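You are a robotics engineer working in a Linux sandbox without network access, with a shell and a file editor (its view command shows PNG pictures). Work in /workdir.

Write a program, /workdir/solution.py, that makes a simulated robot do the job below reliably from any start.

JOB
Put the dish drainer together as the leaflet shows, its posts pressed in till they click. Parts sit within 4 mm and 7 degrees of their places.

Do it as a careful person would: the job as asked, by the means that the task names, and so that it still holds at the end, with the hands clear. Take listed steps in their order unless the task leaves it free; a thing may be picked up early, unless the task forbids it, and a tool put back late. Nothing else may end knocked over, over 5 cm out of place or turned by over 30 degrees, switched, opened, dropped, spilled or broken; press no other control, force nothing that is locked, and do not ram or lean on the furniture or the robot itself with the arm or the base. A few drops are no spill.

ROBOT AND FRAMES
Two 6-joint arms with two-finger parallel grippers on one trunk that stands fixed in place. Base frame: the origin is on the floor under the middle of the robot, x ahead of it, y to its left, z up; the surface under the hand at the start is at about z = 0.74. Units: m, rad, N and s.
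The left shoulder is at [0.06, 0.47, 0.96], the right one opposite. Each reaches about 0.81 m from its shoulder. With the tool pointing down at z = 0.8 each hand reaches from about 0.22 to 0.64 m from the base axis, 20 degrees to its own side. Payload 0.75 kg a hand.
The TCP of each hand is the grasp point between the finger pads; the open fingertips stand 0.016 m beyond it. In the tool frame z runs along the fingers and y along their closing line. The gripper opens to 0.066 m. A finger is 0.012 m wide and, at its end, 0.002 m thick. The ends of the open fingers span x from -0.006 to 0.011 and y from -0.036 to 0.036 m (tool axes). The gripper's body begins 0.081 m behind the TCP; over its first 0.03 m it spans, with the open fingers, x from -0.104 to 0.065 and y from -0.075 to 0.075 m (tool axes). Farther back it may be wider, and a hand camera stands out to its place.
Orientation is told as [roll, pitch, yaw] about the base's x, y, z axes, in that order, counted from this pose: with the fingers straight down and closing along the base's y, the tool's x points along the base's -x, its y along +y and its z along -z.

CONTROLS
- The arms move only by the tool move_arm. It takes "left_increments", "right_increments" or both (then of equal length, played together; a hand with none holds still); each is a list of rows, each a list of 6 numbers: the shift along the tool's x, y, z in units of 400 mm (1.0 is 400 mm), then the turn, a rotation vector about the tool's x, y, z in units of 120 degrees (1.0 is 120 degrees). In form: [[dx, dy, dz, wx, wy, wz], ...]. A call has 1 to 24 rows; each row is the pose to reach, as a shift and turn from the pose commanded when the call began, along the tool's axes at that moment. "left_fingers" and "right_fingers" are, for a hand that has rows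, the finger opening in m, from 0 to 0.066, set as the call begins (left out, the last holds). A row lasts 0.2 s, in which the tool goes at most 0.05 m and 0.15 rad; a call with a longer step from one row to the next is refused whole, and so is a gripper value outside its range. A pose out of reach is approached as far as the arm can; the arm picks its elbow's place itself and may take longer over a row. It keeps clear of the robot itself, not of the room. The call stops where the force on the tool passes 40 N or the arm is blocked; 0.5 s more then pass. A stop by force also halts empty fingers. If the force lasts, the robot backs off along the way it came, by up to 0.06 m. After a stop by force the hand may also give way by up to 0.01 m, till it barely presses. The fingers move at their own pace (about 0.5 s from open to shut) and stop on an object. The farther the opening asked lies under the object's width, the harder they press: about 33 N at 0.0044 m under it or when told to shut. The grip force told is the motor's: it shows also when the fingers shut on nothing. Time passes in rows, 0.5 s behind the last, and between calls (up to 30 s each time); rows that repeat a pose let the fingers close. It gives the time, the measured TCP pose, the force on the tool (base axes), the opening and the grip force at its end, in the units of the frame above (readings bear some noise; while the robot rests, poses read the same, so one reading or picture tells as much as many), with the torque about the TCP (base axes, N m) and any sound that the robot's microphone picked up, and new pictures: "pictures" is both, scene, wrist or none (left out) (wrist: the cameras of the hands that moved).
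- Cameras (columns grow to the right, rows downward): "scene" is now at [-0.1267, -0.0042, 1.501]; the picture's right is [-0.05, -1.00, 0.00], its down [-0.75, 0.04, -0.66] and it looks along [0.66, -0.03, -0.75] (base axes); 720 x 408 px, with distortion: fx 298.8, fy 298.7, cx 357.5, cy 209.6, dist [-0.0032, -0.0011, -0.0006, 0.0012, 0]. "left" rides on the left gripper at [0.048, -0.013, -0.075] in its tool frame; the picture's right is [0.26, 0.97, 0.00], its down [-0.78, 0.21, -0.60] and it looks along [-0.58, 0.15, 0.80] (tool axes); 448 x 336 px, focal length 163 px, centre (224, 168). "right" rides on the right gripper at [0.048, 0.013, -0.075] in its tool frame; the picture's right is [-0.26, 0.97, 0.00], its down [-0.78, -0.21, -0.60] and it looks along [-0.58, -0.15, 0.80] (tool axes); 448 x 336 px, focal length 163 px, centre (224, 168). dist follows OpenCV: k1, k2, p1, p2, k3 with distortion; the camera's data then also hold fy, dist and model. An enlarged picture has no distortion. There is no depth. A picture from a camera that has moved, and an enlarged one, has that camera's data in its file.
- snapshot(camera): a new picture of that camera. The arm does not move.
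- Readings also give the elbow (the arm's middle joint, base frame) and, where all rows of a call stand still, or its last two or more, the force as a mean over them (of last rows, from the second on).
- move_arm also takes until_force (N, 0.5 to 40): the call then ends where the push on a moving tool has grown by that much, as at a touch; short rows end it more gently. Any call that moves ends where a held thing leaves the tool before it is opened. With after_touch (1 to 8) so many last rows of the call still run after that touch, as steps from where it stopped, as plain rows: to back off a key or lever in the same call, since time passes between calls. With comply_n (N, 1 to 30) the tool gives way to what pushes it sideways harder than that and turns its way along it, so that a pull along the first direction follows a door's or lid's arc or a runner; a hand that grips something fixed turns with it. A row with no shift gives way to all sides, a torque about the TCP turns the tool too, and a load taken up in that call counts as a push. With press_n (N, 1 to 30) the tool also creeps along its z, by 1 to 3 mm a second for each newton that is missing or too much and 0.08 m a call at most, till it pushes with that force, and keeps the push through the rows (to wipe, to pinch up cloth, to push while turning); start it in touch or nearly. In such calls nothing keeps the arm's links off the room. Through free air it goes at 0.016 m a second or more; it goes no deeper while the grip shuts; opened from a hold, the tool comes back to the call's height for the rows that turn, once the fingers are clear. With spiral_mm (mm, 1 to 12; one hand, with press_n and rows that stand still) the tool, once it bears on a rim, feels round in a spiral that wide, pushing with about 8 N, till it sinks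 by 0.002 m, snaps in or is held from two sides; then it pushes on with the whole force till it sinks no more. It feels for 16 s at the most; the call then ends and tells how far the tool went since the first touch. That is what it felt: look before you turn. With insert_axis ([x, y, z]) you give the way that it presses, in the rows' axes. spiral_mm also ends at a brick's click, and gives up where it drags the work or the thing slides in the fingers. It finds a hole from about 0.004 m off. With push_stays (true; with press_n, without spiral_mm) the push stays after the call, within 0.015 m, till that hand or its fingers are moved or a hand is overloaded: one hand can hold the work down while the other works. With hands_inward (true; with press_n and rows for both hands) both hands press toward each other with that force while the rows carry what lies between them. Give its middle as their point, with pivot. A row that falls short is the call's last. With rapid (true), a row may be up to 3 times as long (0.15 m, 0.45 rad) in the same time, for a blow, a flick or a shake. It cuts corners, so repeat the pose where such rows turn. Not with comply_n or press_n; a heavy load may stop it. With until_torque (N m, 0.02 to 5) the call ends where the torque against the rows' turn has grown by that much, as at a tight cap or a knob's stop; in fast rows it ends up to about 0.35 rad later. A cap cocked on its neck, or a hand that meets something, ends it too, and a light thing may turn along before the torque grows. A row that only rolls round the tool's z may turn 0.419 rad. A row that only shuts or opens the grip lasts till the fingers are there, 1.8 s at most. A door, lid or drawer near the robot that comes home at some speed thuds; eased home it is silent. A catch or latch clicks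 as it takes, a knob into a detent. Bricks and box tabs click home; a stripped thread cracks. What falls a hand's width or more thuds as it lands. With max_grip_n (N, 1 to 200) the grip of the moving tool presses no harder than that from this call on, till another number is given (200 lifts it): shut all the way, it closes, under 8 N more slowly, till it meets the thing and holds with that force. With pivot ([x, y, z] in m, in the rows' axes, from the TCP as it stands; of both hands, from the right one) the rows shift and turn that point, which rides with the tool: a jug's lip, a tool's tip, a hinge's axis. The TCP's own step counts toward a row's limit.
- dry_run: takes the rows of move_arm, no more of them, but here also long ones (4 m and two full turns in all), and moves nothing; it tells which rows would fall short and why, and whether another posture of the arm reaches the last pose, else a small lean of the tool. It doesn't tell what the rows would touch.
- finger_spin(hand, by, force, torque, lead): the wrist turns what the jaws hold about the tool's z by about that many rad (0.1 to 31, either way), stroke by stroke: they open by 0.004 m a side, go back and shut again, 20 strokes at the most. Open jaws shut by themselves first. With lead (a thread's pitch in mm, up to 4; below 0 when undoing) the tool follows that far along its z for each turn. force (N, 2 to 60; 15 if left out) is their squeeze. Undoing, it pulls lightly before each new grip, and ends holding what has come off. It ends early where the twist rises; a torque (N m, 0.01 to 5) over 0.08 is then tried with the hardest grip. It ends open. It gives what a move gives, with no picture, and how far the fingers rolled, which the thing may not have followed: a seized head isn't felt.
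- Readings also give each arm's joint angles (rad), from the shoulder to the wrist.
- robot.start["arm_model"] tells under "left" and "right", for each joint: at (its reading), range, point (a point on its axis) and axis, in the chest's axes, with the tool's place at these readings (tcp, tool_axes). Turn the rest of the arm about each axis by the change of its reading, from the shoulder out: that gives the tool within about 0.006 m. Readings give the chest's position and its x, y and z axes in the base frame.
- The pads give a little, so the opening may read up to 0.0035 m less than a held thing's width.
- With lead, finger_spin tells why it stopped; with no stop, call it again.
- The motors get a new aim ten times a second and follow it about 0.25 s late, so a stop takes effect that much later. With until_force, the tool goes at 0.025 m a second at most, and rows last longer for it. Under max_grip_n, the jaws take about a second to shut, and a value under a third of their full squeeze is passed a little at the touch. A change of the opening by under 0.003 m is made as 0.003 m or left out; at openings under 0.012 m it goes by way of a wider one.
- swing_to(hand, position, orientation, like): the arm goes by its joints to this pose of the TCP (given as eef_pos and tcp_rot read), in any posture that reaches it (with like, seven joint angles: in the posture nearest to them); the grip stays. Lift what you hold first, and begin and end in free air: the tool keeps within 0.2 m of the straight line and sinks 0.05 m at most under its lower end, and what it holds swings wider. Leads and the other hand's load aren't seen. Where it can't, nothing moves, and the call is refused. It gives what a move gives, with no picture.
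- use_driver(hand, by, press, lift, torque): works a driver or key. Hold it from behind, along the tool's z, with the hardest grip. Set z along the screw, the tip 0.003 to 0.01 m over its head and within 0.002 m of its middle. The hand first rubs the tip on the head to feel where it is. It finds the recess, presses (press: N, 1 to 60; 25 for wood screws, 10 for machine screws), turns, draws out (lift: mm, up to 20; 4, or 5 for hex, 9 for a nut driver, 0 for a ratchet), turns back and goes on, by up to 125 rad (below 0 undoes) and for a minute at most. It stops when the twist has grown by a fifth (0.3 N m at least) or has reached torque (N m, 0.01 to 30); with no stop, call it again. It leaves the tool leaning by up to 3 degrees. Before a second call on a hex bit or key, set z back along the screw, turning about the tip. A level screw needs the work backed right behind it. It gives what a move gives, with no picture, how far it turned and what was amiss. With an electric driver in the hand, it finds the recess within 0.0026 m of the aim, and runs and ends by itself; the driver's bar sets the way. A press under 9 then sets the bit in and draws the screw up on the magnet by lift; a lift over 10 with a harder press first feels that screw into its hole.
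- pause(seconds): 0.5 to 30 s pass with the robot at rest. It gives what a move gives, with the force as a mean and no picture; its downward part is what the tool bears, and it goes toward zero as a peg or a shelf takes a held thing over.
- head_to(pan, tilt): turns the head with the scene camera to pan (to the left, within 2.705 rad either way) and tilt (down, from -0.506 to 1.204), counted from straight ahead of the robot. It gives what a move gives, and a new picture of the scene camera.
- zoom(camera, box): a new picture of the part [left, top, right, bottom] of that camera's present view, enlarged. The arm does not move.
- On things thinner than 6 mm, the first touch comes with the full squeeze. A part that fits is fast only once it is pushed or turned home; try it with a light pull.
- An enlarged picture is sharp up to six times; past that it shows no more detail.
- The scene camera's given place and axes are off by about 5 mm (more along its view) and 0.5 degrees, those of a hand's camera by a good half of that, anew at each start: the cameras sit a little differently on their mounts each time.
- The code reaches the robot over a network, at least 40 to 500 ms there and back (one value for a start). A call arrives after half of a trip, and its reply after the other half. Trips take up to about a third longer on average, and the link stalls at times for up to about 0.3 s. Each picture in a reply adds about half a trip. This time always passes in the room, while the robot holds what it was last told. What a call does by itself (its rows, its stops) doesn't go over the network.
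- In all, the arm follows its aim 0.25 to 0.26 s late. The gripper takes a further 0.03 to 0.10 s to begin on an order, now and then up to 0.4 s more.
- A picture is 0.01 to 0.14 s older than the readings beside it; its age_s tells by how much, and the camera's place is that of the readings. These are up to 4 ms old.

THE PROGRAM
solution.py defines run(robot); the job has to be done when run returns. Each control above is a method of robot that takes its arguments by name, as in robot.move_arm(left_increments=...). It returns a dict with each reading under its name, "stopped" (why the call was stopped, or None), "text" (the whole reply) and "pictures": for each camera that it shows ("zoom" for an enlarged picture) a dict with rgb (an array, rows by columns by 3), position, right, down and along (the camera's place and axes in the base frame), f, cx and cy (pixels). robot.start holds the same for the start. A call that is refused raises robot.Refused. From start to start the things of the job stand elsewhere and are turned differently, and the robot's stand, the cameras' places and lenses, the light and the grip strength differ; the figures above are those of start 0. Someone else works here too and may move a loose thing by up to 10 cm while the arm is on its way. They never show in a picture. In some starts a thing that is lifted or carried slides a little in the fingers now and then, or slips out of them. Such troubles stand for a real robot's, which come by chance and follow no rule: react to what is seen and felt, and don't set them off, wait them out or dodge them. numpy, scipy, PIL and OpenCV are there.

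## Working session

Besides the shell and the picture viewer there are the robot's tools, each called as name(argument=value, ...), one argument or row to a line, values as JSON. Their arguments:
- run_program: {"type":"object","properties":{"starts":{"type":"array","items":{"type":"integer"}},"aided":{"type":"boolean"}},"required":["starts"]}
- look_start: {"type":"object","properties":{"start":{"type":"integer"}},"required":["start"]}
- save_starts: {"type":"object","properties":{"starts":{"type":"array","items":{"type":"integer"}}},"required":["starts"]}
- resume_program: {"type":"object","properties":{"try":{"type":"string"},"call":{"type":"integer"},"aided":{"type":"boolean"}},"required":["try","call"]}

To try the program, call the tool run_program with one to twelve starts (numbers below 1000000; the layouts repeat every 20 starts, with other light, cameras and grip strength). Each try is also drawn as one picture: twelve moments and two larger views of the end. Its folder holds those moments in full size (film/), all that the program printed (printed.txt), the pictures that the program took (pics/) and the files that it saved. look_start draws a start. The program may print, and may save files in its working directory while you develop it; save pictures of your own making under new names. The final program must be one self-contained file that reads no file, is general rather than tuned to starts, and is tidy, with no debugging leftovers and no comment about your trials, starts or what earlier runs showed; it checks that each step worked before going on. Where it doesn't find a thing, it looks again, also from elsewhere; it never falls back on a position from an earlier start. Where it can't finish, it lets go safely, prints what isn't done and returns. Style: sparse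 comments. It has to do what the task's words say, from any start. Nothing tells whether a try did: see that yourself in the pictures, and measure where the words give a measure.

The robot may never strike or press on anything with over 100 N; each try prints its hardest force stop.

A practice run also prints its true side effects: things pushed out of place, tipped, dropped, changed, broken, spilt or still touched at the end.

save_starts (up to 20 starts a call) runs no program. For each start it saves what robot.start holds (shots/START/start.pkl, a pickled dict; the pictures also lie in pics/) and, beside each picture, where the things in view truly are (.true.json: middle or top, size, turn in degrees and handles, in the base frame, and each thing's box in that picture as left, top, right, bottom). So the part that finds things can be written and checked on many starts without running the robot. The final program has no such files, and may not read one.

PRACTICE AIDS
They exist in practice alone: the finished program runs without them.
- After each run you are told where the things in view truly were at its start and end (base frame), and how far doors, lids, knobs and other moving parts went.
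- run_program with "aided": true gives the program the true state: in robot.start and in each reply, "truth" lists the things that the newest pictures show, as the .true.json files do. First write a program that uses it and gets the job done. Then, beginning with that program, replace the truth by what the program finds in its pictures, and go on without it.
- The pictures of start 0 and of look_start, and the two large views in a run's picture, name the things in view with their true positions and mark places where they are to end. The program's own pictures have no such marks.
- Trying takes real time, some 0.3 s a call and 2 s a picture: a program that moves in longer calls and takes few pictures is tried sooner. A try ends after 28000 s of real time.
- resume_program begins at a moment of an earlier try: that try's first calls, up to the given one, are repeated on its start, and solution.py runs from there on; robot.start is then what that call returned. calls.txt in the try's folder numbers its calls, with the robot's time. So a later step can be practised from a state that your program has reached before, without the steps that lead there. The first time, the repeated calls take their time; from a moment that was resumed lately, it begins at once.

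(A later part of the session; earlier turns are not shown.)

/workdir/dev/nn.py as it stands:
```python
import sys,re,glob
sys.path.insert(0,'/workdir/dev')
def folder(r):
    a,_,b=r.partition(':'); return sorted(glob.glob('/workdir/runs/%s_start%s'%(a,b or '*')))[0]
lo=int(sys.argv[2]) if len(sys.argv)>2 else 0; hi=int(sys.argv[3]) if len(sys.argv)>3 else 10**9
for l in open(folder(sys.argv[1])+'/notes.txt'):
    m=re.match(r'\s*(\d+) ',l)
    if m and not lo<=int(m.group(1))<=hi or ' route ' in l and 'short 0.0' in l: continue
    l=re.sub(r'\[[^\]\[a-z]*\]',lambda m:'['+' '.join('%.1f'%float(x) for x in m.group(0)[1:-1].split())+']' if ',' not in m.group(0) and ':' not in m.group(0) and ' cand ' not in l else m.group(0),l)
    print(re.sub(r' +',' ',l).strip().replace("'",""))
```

run_program(
  starts=[160,162,163,165,168,170,172,173],
)

```text
start 160: the program ran to its end; ended at 1452 s after 989 calls; force stops 0; side effects: none; picture: runs/037_start160/film.png
truly, at the start (base frame, m): drainer base middle [0.516, 0.033, 0.753], turned -90.0 degrees; plate hoop middle [0.51, 0.425, 0.794], turned -90.0 degrees; plate hoop middle [0.51, 0.389, 0.794], turned -90.0 degrees; plate hoop middle [0.51, 0.353, 0.794], turned -90.0 degrees; plate hoop middle [0.51, 0.317, 0.794], turned -90.0 degrees; plate hoop middle [0.51, 0.281, 0.794], turned -90.0 degrees; plate hoop middle [0.51, 0.245, 0.794], turned -90.0 degrees; teal cutlery cup middle [0.494, -0.403, 0.789], turned 165.0 degrees; cup divider middle [0.487, -0.183, 0.8], turned -90.0 degrees; cup divider middle [0.435, -0.183, 0.8], turned -90.0 degrees; yellow sponge dish middle [0.488, -0.268, 0.763], turned -90.0 degrees; teal glass post middle [0.592, -0.185, 0.807], turned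 -90.0 degrees; teal glass post middle [0.592, -0.241, 0.807], turned -90.0 degrees; teal glass post middle [0.593, -0.297, 0.807], turned -90.0 degrees; teal glass post middle [0.593, -0.353, 0.807], turned -90.0 degrees; post board middle [0.508, -0.271, 0.754], turned -90.0 degrees
truly, at the end (base frame, m): drainer base middle [0.516, 0.033, 0.753], turned -91.0 degrees; plate hoop middle [0.485, 0.176, 0.792], turned -91.0 degrees; plate hoop middle [0.485, 0.146, 0.792], turned -91.0 degrees; plate hoop middle [0.485, 0.116, 0.792], turned -90.0 degrees; plate hoop middle [0.484, 0.088, 0.792], turned -91.0 degrees; plate hoop middle [0.484, 0.056, 0.792], turned -91.0 degrees; plate hoop middle [0.484, 0.026, 0.792], turned -91.0 degrees; teal cutlery cup middle [0.482, -0.091, 0.788], turned -91.0 degrees; cup divider middle [0.499, -0.092, 0.802], turned -91.0 degrees; cup divider middle [0.465, -0.092, 0.802], turned -91.0 degrees; yellow sponge dish middle [0.484, -0.023, 0.761], turned -91.0 degrees; teal glass post middle [0.591, 0.158, 0.806], turned -99.0 degrees; teal glass post middle [0.59, 0.074, 0.806], turned 20.0 degrees; teal glass post middle [0.589, -0.01, 0.806], turned 11.0 degrees; teal glass post middle [0.589, -0.094, 0.806], turned -86.0 degrees; hoop board middle [0.508, 0.334, 0.758], turned -90.0 degrees
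  93 TROUBLE the hoop 1 is not seen in its place
 159 PLACED hoop 2 [ 0.59 -0.06  0.06]
 219 PLACED hoop 3 [0.57 0.23 1.73]
 278 PLACED hoop 4 [ 0.51 -0.03  0.05]
 337 PLACED hoop 5 [0.45 0.07 0.07]
 396 PLACED hoop 6 [ 0.67 -0.03  0.92]
 450 PLACED sponge dish [ 1.16 -0.11  0.2 ]
 497 PLACED cutlery cup [ 1.34 -0.37  0.74]
 555 PLACED divider 2 [0.21 0.05 0.32]
 615 PLACED divider 1 [ 0.3  -0.11  0.23]
 670 PLACED post 1 [0.54 0.56 0.22]
 726 PLACED post 1 [ 0.53 -0.34  0.33]
 781 PLACED post 2 [0.28 0.88 0.2 ]
 845 PLACED post 2 [ 0.09 -0.12  0.14]
 906 PLACED post 3 [ 0.2  -0.06  0.18]
 970 PLACED post 4 [ 0.34 -0.22  0.23]
The dish drainer is put together.
 989 cpu 91 calls 990

start 162: the program ran to its end; ended at 1152 s after 880 calls; force stops 0; side effects: none; picture: runs/037_start162/film.png
truly, at the start (base frame, m): drainer base middle [0.414, -0.002, 0.753], turned -91.0 degrees; plate hoop middle [0.384, 0.428, 0.794], turned -98.0 degrees; plate hoop middle [0.379, 0.392, 0.794], turned -98.0 degrees; plate hoop middle [0.373, 0.356, 0.794], turned -98.0 degrees; plate hoop middle [0.368, 0.321, 0.794], turned -98.0 degrees; plate hoop middle [0.363, 0.285, 0.794], turned -98.0 degrees; plate hoop middle [0.358, 0.25, 0.794], turned -98.0 degrees; teal cutlery cup middle [0.271, -0.286, 0.786], turned -176.0 degrees; cup divider middle [0.395, -0.22, 0.8], turned -91.0 degrees; cup divider middle [0.343, -0.219, 0.8], turned -91.0 degrees; yellow sponge dish middle [0.418, -0.352, 0.763], turned -169.0 degrees; teal glass post middle [0.5, -0.225, 0.807], turned -91.0 degrees; teal glass post middle [0.498, -0.281, 0.807], turned -91.0 degrees; teal glass post middle [0.497, -0.337, 0.807], turned -91.0 degrees; teal glass post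 middle [0.496, -0.393, 0.807], turned -91.0 degrees; hoop board middle [0.371, 0.339, 0.758], turned -98.0 degrees
truly, at the end (base frame, m): drainer base middle [0.412, -0.004, 0.753], turned -91.0 degrees; plate hoop middle [0.382, 0.14, 0.792], turned 89.0 degrees; plate hoop middle [0.382, 0.11, 0.792], turned 89.0 degrees; plate hoop middle [0.381, 0.08, 0.792], turned 89.0 degrees; plate hoop middle [0.381, 0.05, 0.792], turned 89.0 degrees; plate hoop middle [0.381, 0.019, 0.792], turned 89.0 degrees; plate hoop middle [0.38, -0.012, 0.792], turned 89.0 degrees; teal cutlery cup middle [0.378, -0.127, 0.788], turned 89.0 degrees; cup divider middle [0.395, -0.127, 0.802], turned 89.0 degrees; cup divider middle [0.362, -0.127, 0.802], turned 90.0 degrees; yellow sponge dish middle [0.38, -0.059, 0.761], turned 89.0 degrees; teal glass post middle [0.488, 0.121, 0.806], turned 48.0 degrees; teal glass post middle [0.487, 0.037, 0.806], turned 59.0 degrees; teal glass post middle [0.486, -0.047, 0.806], turned 149.0 degrees; teal glass post middle [0.484, -0.131, 0.806], turned 129.0 degrees; hoop board middle [0.373, 0.339, 0.758], turned -98.0 degrees
  92 PLACED hoop 1 [0.36 0.32 2.49]
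 155 PLACED hoop 2 [0.36 0.03 0.31]
 215 PLACED hoop 3 [ 0.23 -0.1   2.04]
 273 PLACED hoop 4 [ 0.86 -0.    0.6 ]
 333 PLACED hoop 5 [0.39 0.05 0.34]
 393 PLACED hoop 6 [ 0.2  -0.08  0.22]
 399 TROUBLE the sponge dish is not where it was
 416 FOUND sponge dish [ 365.07 -313.16  763.09] tilt 1 False
 462 PLACED sponge dish [ 0.72 -0.05  0.27]
 508 PLACED cutlery cup [ 0.49 -0.    0.17]
 565 PLACED divider 2 [0.26 0.42 0.18]
 627 PLACED divider 1 [0.41 0.18 0.19]
 689 PLACED post 1 [ 0.59 -0.14  0.2 ]
 747 PLACED post 2 [ 0.49 -0.04  0.41]
 807 PLACED post 3 [0.03 0.19 0.24]
 861 PLACED post 4 [0.26 0.06 0.26]
The dish drainer is put together.
 880 cpu 96 calls 881

start 163: the program ran to its end; ended at 1492 s after 893 calls; force stops 0; side effects: none; picture: runs/037_start163/film.png
truly, at the start (base frame, m): drainer base middle [0.372, 0.004, 0.753], turned -91.0 degrees; plate hoop middle [0.387, 0.421, 0.794], turned -96.0 degrees; plate hoop middle [0.382, 0.385, 0.794], turned -96.0 degrees; plate hoop middle [0.378, 0.35, 0.794], turned -96.0 degrees; plate hoop middle [0.374, 0.314, 0.794], turned -96.0 degrees; plate hoop middle [0.37, 0.278, 0.794], turned -96.0 degrees; plate hoop middle [0.366, 0.242, 0.794], turned -96.0 degrees; teal cutlery cup middle [0.318, -0.397, 0.79], turned -19.0 degrees; cup divider middle [0.357, -0.219, 0.8], turned -93.0 degrees; cup divider middle [0.305, -0.217, 0.8], turned -93.0 degrees; yellow sponge dish middle [0.353, -0.304, 0.763], turned -93.0 degrees; teal glass post middle [0.462, -0.227, 0.807], turned -93.0 degrees; teal glass post middle [0.459, -0.283, 0.807], turned -93.0 degrees; teal glass post middle [0.457, -0.339, 0.807], turned -93.0 degrees; teal glass post middle [0.455, -0.394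, 0.807], turned -93.0 degrees; hoop board middle [0.376, 0.332, 0.758], turned -96.0 degrees
truly, at the end (base frame, m): drainer base middle [0.372, 0.003, 0.753], turned -91.0 degrees; plate hoop middle [0.342, 0.147, 0.792], turned 89.0 degrees; plate hoop middle [0.342, 0.117, 0.792], turned 90.0 degrees; plate hoop middle [0.341, 0.087, 0.792], turned 89.0 degrees; plate hoop middle [0.341, 0.057, 0.792], turned 89.0 degrees; plate hoop middle [0.341, 0.027, 0.792], turned 89.0 degrees; plate hoop middle [0.34, -0.003, 0.792], turned -91.0 degrees; teal cutlery cup middle [0.339, -0.12, 0.788], turned -90.0 degrees; cup divider middle [0.357, -0.121, 0.802], turned -90.0 degrees; cup divider middle [0.322, -0.12, 0.802], turned 89.0 degrees; yellow sponge dish middle [0.34, -0.052, 0.761], turned -91.0 degrees; teal glass post middle [0.448, 0.129, 0.806], turned 47.0 degrees; teal glass post middle [0.447, 0.045, 0.806], turned 100.0 degrees; teal glass post middle [0.446, -0.039, 0.806], turned 139.0 degrees; teal glass post middle [0.445, -0.123, 0.806], turned -50.0 degrees; hoop board middle [0.379, 0.333, 0.758], turned -97.0 degrees
  96 PLACED hoop 1 [ 0.32 -0.01  0.23]
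 157 PLACED hoop 2 [ 1.04 -0.11  0.15]
 221 PLACED hoop 3 [ 0.92 -0.04  0.17]
 280 PLACED hoop 4 [ 0.69 -0.11  0.33]
 341 PLACED hoop 5 [ 0.92 -0.16  0.88]
 360 TROUBLE the hoop 6 has slipped out of the fingers
 428 PLACED hoop 6 [ 0.2  -0.18  0.75]
 475 PLACED sponge dish [ 0.95 -0.    0.97]
 520 PLACED cutlery cup [0.29 0.37 0.24]
 579 PLACED divider 2 [0.28 0.4  0.32]
 639 PLACED divider 1 [0.24 0.36 0.31]
 695 PLACED post 1 [ 0.2  -0.42  0.17]
 754 PLACED post 2 [0.23 0.02 0.28]
 818 PLACED post 3 [0.3  0.35 0.53]
 873 PLACED post 4 [0.37 0.19 0.45]
The dish drainer is put together.
 893 cpu 85 calls 894

start 165: the program ran to its end; ended at 1340 s after 962 calls; force stops 0; side effects: none; picture: runs/037_start165/film.png
truly, at the start (base frame, m): drainer base middle [0.439, 0.105, 0.753], turned -88.0 degrees; plate hoop middle [0.459, 0.525, 0.794], turned -98.0 degrees; plate hoop middle [0.454, 0.489, 0.794], turned -98.0 degrees; plate hoop middle [0.449, 0.453, 0.794], turned -98.0 degrees; plate hoop middle [0.444, 0.418, 0.794], turned -98.0 degrees; plate hoop middle [0.439, 0.382, 0.794], turned -98.0 degrees; plate hoop middle [0.434, 0.346, 0.794], turned -98.0 degrees; teal cutlery cup middle [0.417, -0.339, 0.788], turned -8.0 degrees; cup divider middle [0.44, -0.117, 0.8], turned -90.0 degrees; cup divider middle [0.388, -0.117, 0.8], turned -90.0 degrees; yellow sponge dish middle [0.356, -0.216, 0.763], turned 118.0 degrees; teal glass post middle [0.545, -0.12, 0.807], turned -90.0 degrees; teal glass post middle [0.545, -0.176, 0.807], turned -90.0 degrees; teal glass post middle [0.545, -0.232, 0.807], turned -90.0 degrees; teal glass post middle [0.545, -0.288, 0.807], turned -90.0 degrees; hoop board middle [0.446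, 0.435, 0.758], turned -98.0 degrees
truly, at the end (base frame, m): drainer base middle [0.439, 0.104, 0.753], turned -89.0 degrees; plate hoop middle [0.403, 0.246, 0.792], turned -89.0 degrees; plate hoop middle [0.404, 0.216, 0.792], turned -88.0 degrees; plate hoop middle [0.404, 0.186, 0.792], turned -88.0 degrees; plate hoop middle [0.406, 0.156, 0.792], turned 92.0 degrees; plate hoop middle [0.406, 0.126, 0.792], turned 92.0 degrees; plate hoop middle [0.407, 0.096, 0.792], turned -89.0 degrees; teal cutlery cup middle [0.41, -0.021, 0.788], turned 92.0 degrees; cup divider middle [0.427, -0.021, 0.802], turned -88.0 degrees; cup divider middle [0.393, -0.022, 0.802], turned 92.0 degrees; yellow sponge dish middle [0.409, 0.048, 0.761], turned 91.0 degrees; teal glass post middle [0.509, 0.232, 0.806], turned 72.0 degrees; teal glass post middle [0.512, 0.148, 0.806], turned -18.0 degrees; teal glass post middle [0.514, 0.064, 0.806], turned 23.0 degrees; teal glass post middle [0.516, -0.02, 0.806], turned -48.0 degrees; hoop board middle [0.446, 0.437, 0.758], turned -98.0 degrees
  93 TROUBLE the hoop 1 is not seen in its place
 161 PLACED hoop 2 [ 0.65 -0.11  0.58]
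 220 PLACED hoop 3 [ 0.32 -0.    0.67]
 277 PLACED hoop 4 [ 0.49 -0.34  0.1 ]
 339 PLACED hoop 5 [0.23 0.05 0.24]
 406 PLACED hoop 6 [ 0.46 -0.52  0.5 ]
 450 PLACED sponge dish [0.77 0.37 0.33]
 494 PLACED cutlery cup [0.28 0.23 0.14]
 551 PLACED divider 2 [0.19 0.26 0.28]
 611 PLACED divider 1 [ 0.45 -0.01  0.11]
 658 PLACED post 1 [0.13 0.78 0.2 ]
 717 PLACED post 1 [ 0.73 -0.43  0.29]
 767 PLACED post 2 [0.41 0.46 0.24]
 826 PLACED post 2 [0.2  0.17 0.27]
 888 PLACED post 3 [ 0.26 -0.03  0.23]
 943 PLACED post 4 [ 0.67 -0.05  0.44]
The dish drainer is put together.
 962 cpu 92 calls 963

start 168: the program ran to its end; ended at 1210 s after 915 calls; force stops 0; side effects: none; picture: runs/037_start168/film.png
truly, at the start (base frame, m): drainer base middle [0.421, 0.016, 0.753], turned -84.0 degrees; plate hoop middle [0.417, 0.429, 0.794], turned -96.0 degrees; plate hoop middle [0.413, 0.393, 0.794], turned -96.0 degrees; plate hoop middle [0.41, 0.357, 0.794], turned -96.0 degrees; plate hoop middle [0.406, 0.322, 0.794], turned -96.0 degrees; plate hoop middle [0.403, 0.286, 0.794], turned -96.0 degrees; plate hoop middle [0.399, 0.25, 0.794], turned -96.0 degrees; teal cutlery cup middle [0.289, -0.378, 0.787], turned 170.0 degrees; cup divider middle [0.403, -0.244, 0.8], turned -89.0 degrees; cup divider middle [0.351, -0.244, 0.8], turned -89.0 degrees; yellow sponge dish middle [0.423, -0.435, 0.763], turned -142.0 degrees; teal glass post middle [0.508, -0.246, 0.807], turned -89.0 degrees; teal glass post middle [0.509, -0.302, 0.807], turned -89.0 degrees; teal glass post middle [0.509, -0.358, 0.807], turned -89.0 degrees; teal glass post middle [0.51, -0.414, 0.807], turned -89.0 degrees; hoop board middle [0.408, 0.339, 0.758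], turned -96.0 degrees
truly, at the end (base frame, m): drainer base middle [0.42, 0.014, 0.753], turned -84.0 degrees; plate hoop middle [0.375, 0.154, 0.792], turned 96.0 degrees; plate hoop middle [0.377, 0.124, 0.792], turned -84.0 degrees; plate hoop middle [0.38, 0.094, 0.792], turned -84.0 degrees; plate hoop middle [0.383, 0.064, 0.792], turned 96.0 degrees; plate hoop middle [0.386, 0.034, 0.792], turned 96.0 degrees; plate hoop middle [0.389, 0.004, 0.792], turned 96.0 degrees; teal cutlery cup middle [0.4, -0.113, 0.788], turned 96.0 degrees; cup divider middle [0.417, -0.111, 0.802], turned -84.0 degrees; cup divider middle [0.384, -0.114, 0.802], turned -84.0 degrees; yellow sponge dish middle [0.394, -0.045, 0.761], turned 95.0 degrees; teal glass post middle [0.481, 0.147, 0.806], turned -135.0 degrees; teal glass post middle [0.49, 0.063, 0.806], turned 45.0 degrees; teal glass post middle [0.498, -0.02, 0.806], turned 96.0 degrees; teal glass post middle [0.506, -0.104, 0.806], turned -64.0 degrees; hoop board middle [0.41, 0.34, 0.758], turned -96.0 degrees
  92 PLACED hoop 1 [ 0.64 -0.02  0.44]
 150 PLACED hoop 2 [0.68 0.05 0.37]
 213 PLACED hoop 3 [ 0.37 -0.19  0.19]
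 270 PLACED hoop 4 [0.11 0.08 1.92]
 327 PLACED hoop 5 [ 0.41 -0.13  0.41]
 388 PLACED hoop 6 [ 0.25 -0.08  0.06]
 438 PLACED sponge dish [ 1.07 -0.14  0.49]
 480 PLACED cutlery cup [ 0.56 -0.4   0.05]
 538 PLACED divider 2 [0.42 0.01 0.37]
 597 PLACED divider 1 [ 0.23 -0.06  0.24]
 653 PLACED post 1 [0.13 0.53 0.26]
 714 PLACED post 1 [0.31 0.46 0.23]
 779 PLACED post 2 [ 0.77 -0.09  0.33]
 839 PLACED post 3 [0.33 0.1  0.24]
 896 PLACED post 4 [0.52 0.1  0.23]
The dish drainer is put together.
 915 cpu 87 calls 916

start 170: the program ran to its end; ended at 1439 s after 1129 calls; force stops 3, the hardest at 40 N; side effects: none; picture: runs/037_start170/film.png
truly, at the start (base frame, m): drainer base middle [0.527, 0.012, 0.753], turned -93.0 degrees; plate hoop middle [0.526, 0.426, 0.794], turned -89.0 degrees; plate hoop middle [0.526, 0.39, 0.794], turned -89.0 degrees; plate hoop middle [0.527, 0.354, 0.794], turned -89.0 degrees; plate hoop middle [0.528, 0.318, 0.794], turned -89.0 degrees; plate hoop middle [0.528, 0.282, 0.794], turned -89.0 degrees; plate hoop middle [0.529, 0.246, 0.794], turned -89.0 degrees; teal cutlery cup middle [0.453, -0.418, 0.79], turned 165.0 degrees; cup divider middle [0.503, -0.213, 0.8], turned -92.0 degrees; cup divider middle [0.451, -0.211, 0.8], turned -92.0 degrees; yellow sponge dish middle [0.39, -0.296, 0.761], turned 68.0 degrees; teal glass post middle [0.608, -0.219, 0.807], turned -92.0 degrees; teal glass post middle [0.606, -0.275, 0.807], turned -92.0 degrees; teal glass post middle [0.604, -0.331, 0.807], turned -92.0 degrees; teal glass post middle [0.602, -0.387, 0.807], turned -92.0 degrees; folded teal t-shirt middle [0.505, -0.754, 0.771], turned -89.0 degrees
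truly, at the end (base frame, m): drainer base middle [0.526, 0.011, 0.753], turned -93.0 degrees; plate hoop middle [0.502, 0.156, 0.792], turned -93.0 degrees; plate hoop middle [0.501, 0.126, 0.792], turned -93.0 degrees; plate hoop middle [0.499, 0.096, 0.792], turned -93.0 degrees; plate hoop middle [0.497, 0.066, 0.792], turned -93.0 degrees; plate hoop middle [0.496, 0.036, 0.792], turned -93.0 degrees; plate hoop middle [0.494, 0.006, 0.792], turned -93.0 degrees; teal cutlery cup middle [0.487, -0.111, 0.788], turned -93.0 degrees; cup divider middle [0.505, -0.112, 0.802], turned 87.0 degrees; cup divider middle [0.471, -0.11, 0.802], turned -93.0 degrees; yellow sponge dish middle [0.491, -0.043, 0.761], turned -93.0 degrees; teal glass post middle [0.607, 0.133, 0.806], turned -35.0 degrees; teal glass post middle [0.602, 0.049, 0.806], turned 16.0 degrees; teal glass post middle [0.598, -0.035, 0.806], turned 16.0 degrees; teal glass post middle [0.593, -0.119, 0.806], turned -43.0 degrees; hoop board middle [0.524, 0.34, 0.758], turned -89.0 degrees
  91 PLACED hoop 1 [ 0.14 -0.25  0.14]
 154 PLACED hoop 2 [ 0.27 -0.23  0.08]
 217 PLACED hoop 3 [ 0.42 -0.09  0.08]
 278 PLACED hoop 4 [ 0.33 -0.03  0.23]
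 340 PLACED hoop 5 [0.28 0.06 0.16]
 426 PLACED hoop 6 [0.24 0.13 0.17]
 479 PLACED sponge dish [ 0.55 -0.04  0.08]
 528 PLACED cutlery cup [ 0.65 -0.37  0.88]
 588 PLACED divider 2 [0.33 0.21 0.2 ]
 647 PLACED divider 1 [0.33 0.32 0.11]
 792 ADRIFT [  -2.9    91.5  -175.65   -8.08   97.06    8.54] [0.3 0.1 0.6]
 836 TROUBLE the post 1 does not go in
 872 PLACED post 1 [0.21 1.08 0.64]
 932 PLACED post 1 [0.21 0.25 0.26]
 994 PLACED post 2 [0.8  0.51 0.36]
1051 PLACED post 3 [0.13 0.33 0.2 ]
1109 PLACED post 4 [ 0.09 -0.05  0.49]
The dish drainer is put together.
1129 cpu 95 calls 1130

start 172: the program ran to its end; ended at 1712 s after 1160 calls; force stops 0; side effects: none; picture: runs/037_start172/film.png
truly, at the start (base frame, m): drainer base middle [0.442, 0.025, 0.753], turned -92.0 degrees; plate hoop middle [0.405, 0.422, 0.794], turned -88.0 degrees; plate hoop middle [0.406, 0.386, 0.794], turned -88.0 degrees; plate hoop middle [0.407, 0.35, 0.794], turned -88.0 degrees; plate hoop middle [0.408, 0.314, 0.794], turned -88.0 degrees; plate hoop middle [0.409, 0.278, 0.794], turned -88.0 degrees; plate hoop middle [0.41, 0.242, 0.794], turned -88.0 degrees; teal cutlery cup middle [0.352, -0.425, 0.79], turned 143.0 degrees; cup divider middle [0.402, -0.214, 0.8], turned -86.0 degrees; cup divider middle [0.35, -0.218, 0.8], turned -86.0 degrees; yellow sponge dish middle [0.409, -0.299, 0.763], turned -86.0 degrees; teal glass post middle [0.507, -0.209, 0.807], turned -86.0 degrees; teal glass post middle [0.511, -0.265, 0.807], turned -86.0 degrees; teal glass post middle [0.516, -0.321, 0.807], turned -86.0 degrees; teal glass post middle [0.52, -0.377, 0.807], turned -86.0 degrees; post board middle [0.429, -0.301, 0.754], turned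 -86.0 degrees
truly, at the end (base frame, m): drainer base middle [0.442, 0.024, 0.753], turned -92.0 degrees; plate hoop middle [0.415, 0.168, 0.792], turned 88.0 degrees; plate hoop middle [0.414, 0.138, 0.792], turned -92.0 degrees; plate hoop middle [0.413, 0.106, 0.792], turned 88.0 degrees; plate hoop middle [0.412, 0.078, 0.792], turned 88.0 degrees; plate hoop middle [0.411, 0.048, 0.792], turned 88.0 degrees; plate hoop middle [0.41, 0.018, 0.792], turned 88.0 degrees; teal cutlery cup middle [0.406, -0.099, 0.788], turned -92.0 degrees; cup divider middle [0.423, -0.099, 0.802], turned 88.0 degrees; cup divider middle [0.388, -0.099, 0.802], turned -92.0 degrees; yellow sponge dish middle [0.408, -0.03, 0.761], turned -92.0 degrees; teal glass post middle [0.52, 0.148, 0.806], turned -121.0 degrees; teal glass post middle [0.517, 0.064, 0.806], turned 40.0 degrees; teal glass post middle [0.515, -0.02, 0.806], turned 78.0 degrees; teal glass post middle [0.512, -0.104, 0.806], turned -82.0 degrees; hoop board middle [0.409, 0.332, 0.758], turned -88.0 degrees
  95 PLACED hoop 1 [1.23 0.04 0.07]
 153 PLACED hoop 2 [0.25 0.07 0.12]
 223 PLACED hoop 3 [0.96 0.01 0.19]
 315 PLACED hoop 4 [ 2.2  -0.02  0.7 ]
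 374 PLACED hoop 5 [ 0.61 -0.18  0.17]
 430 PLACED hoop 6 [ 0.55 -0.02  0.28]
 477 PLACED sponge dish [0.38 0.07 0.17]
 523 PLACED cutlery cup [ 0.64 -0.48  0.34]
 582 PLACED divider 2 [0.23 0.38 0.38]
 642 PLACED divider 1 [ 0.3  -0.01  0.04]
 698 PLACED post 1 [0.27 0.66 0.16]
 758 PLACED post 1 [ 0.25 -0.32  0.09]
 822 PLACED post 2 [ 0.25 -0.31  0.18]
 883 PLACED post 3 [ 0.24 -0.1   0.21]
 940 PLACED post 4 [0.81 0.32 0.68]
1078 TROUBLE the hoop 4 is not seen in its place
1141 PLACED hoop 4 [ 1.04 -0.05  2.65]
The dish drainer is put together.
1160 cpu 103 calls 1161

start 173: the program ran to its end; ended at 1525 s after 938 calls; force stops 0; side effects: none; picture: runs/037_start173/film.png
truly, at the start (base frame, m): drainer base middle [0.427, 0.022, 0.753], turned -93.0 degrees; plate hoop middle [0.41, 0.425, 0.794], turned -90.0 degrees; plate hoop middle [0.41, 0.389, 0.794], turned -90.0 degrees; plate hoop middle [0.41, 0.353, 0.794], turned -90.0 degrees; plate hoop middle [0.41, 0.317, 0.794], turned -90.0 degrees; plate hoop middle [0.41, 0.281, 0.794], turned -90.0 degrees; plate hoop middle [0.41, 0.245, 0.794], turned -90.0 degrees; teal cutlery cup middle [0.279, -0.328, 0.786], turned 7.0 degrees; cup divider middle [0.392, -0.251, 0.8], turned -83.0 degrees; cup divider middle [0.341, -0.257, 0.8], turned -83.0 degrees; yellow sponge dish middle [0.402, -0.335, 0.763], turned -83.0 degrees; teal glass post middle [0.497, -0.241, 0.807], turned -83.0 degrees; teal glass post middle [0.504, -0.296, 0.807], turned -83.0 degrees; teal glass post middle [0.51, -0.352, 0.807], turned -83.0 degrees; teal glass post middle [0.517, -0.408, 0.807], turned -83.0 degrees; hoop board middle [0.41, 0.335, 0.758], turned -90.0 degrees
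truly, at the end (base frame, m): drainer base middle [0.427, 0.022, 0.753], turned -93.0 degrees; plate hoop middle [0.403, 0.168, 0.792], turned 87.0 degrees; plate hoop middle [0.402, 0.137, 0.792], turned -93.0 degrees; plate hoop middle [0.4, 0.105, 0.792], turned 87.0 degrees; plate hoop middle [0.398, 0.077, 0.792], turned 86.0 degrees; plate hoop middle [0.396, 0.047, 0.792], turned 87.0 degrees; plate hoop middle [0.395, 0.017, 0.792], turned 87.0 degrees; teal cutlery cup middle [0.387, -0.1, 0.788], turned -93.0 degrees; cup divider middle [0.404, -0.101, 0.802], turned -93.0 degrees; cup divider middle [0.369, -0.1, 0.802], turned -93.0 degrees; yellow sponge dish middle [0.392, -0.032, 0.761], turned -93.0 degrees; teal glass post middle [0.508, 0.143, 0.806], turned -23.0 degrees; teal glass post middle [0.503, 0.059, 0.806], turned 55.0 degrees; teal glass post middle [0.498, -0.025, 0.806], turned 96.0 degrees; teal glass post middle [0.493, -0.108, 0.806], turned -52.0 degrees; hoop board middle [0.412, 0.335, 0.758], turned -90.0 degrees
  92 PLACED hoop 1 [ 0.98 -0.13  0.95]
 152 PLACED hoop 2 [0.37 0.17 0.18]
 213 PLACED hoop 3 [0.18 0.05 0.06]
 277 PLACED hoop 4 [ 0.34 -0.09  2.24]
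 335 PLACED hoop 5 [ 0.34 -0.02  0.53]
 396 PLACED hoop 6 [ 1.36 -0.07  1.44]
 442 PLACED sponge dish [0.68 0.44 0.66]
 448 TROUBLE the cutlery cup is not where it was
 464 FOUND cutlery cup [ 232.87 -252.96  779.04] tilt 0 False
 509 PLACED cutlery cup [ 0.82 -0.32  0.97]
 568 PLACED divider 2 [0.61 0.1  0.18]
 625 PLACED divider 1 [0.46 0.07 0.35]
 675 PLACED post 1 [0.29 0.18 0.48]
 734 PLACED post 1 [0.2  0.08 0.39]
 800 PLACED post 2 [ 0.45 -0.07  0.14]
 860 PLACED post 3 [ 0.12 -0.02  0.45]
 919 PLACED post 4 [0.2  0.27 0.3 ]
The dish drainer is put together.
 938 cpu 114 calls 939
```

```bash
cd /workdir/dev; for s in 160 162 163 165 168 170 172 173; do echo "$s snaps $(grep -c -i 'snap' ../runs/037_start$s/notes.txt) leant/blocked $(grep -c -E 'leant|blocked' ../runs/037_start$s/notes.txt)"; done; python nn.py 037:160 80 102; echo; python nn.py 037:165 88 102
```

```text
160 snaps 4 leant/blocked 0
162 snaps 4 leant/blocked 0
163 snaps 4 leant/blocked 0
165 snaps 4 leant/blocked 0
168 snaps 4 leant/blocked 0
170 snaps 4 leant/blocked 5
172 snaps 4 leant/blocked 0
173 snaps 4 leant/blocked 0
81 see base [left, scene, right] 0 s0.81 n831 m253 x1.1
81 see hoop 1 [left, scene, right] 0 s0.76 n244 m66 x1.1
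81 standing [1.8 13.2 0.1]
82 sink h 11.8 [-1.1 1.8] [0.2 0.2 -0.3] [4.0 -4.7 0.3]
83 sink h 5.4 [-0.3 0.5] [-0.1 -0.1 -0.4] [0.4 0.1 1.3]
84 sink h 1.7 [-0.2 0.8] [0.0 -0.2 -0.4] [1.6 -0.9 1.6]
85 sink h -0.3 [-0.5 0.7] [0.1 -0.1 -0.3] [1.8 -3.1 8.1]
93 see hoop 1 [scene, left] 0 s0.51 n123 m12 x1.4
93 see hoop 1 [scene, left] 1 s0.54 n120 m8 x0.9
93 TROUBLE the hoop 1 is not seen in its place
97 see base [scene] 0 s0.80 n548 m168 x0.9
98 see hoop board [scene] 0 s0.71 n320 m102 x0.8
99 see post board [scene] 0 s0.74 n215 m75 x0.6
100 see cutlery cup [scene] 0 s0.85 n336 m99 x0.1
101 see sponge dish [scene] 0 s0.75 n258 m56 x0.2
102 see hoop 1 [scene] 0 s0.75 n128 m24 x0.3
102 plan [1.1 left 6]
102 FETCH hoop 2 left 1.11 lean 30 [0.0 39.9 81.5]

93 see hoop 1 [scene, left] 0 s0.51 n89 m7 x1.8
93 see hoop 1 [scene, left] 1 s0.74 n89 m13 x1.3
93 TROUBLE the hoop 1 is not seen in its place
97 see base [scene] 0 s0.85 n556 m199 x0.8
98 see hoop board [scene] 0 s0.78 n329 m138 x1.4
99 see post board [scene] 0 s0.73 n198 m62 x1.4
100 see cutlery cup [scene] 0 s0.94 n339 m114 x0.1
101 see sponge dish [scene] 0 s0.78 n268 m67 x0.4
102 see hoop 1 [scene] 0 s0.82 n130 m34 x2.7
102 plan [3.4 left 11]
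102 plan [3.4 left 11]
102 FETCH hoop 2 left 3.40 lean 10 [0.0 44.1 79.9]
```

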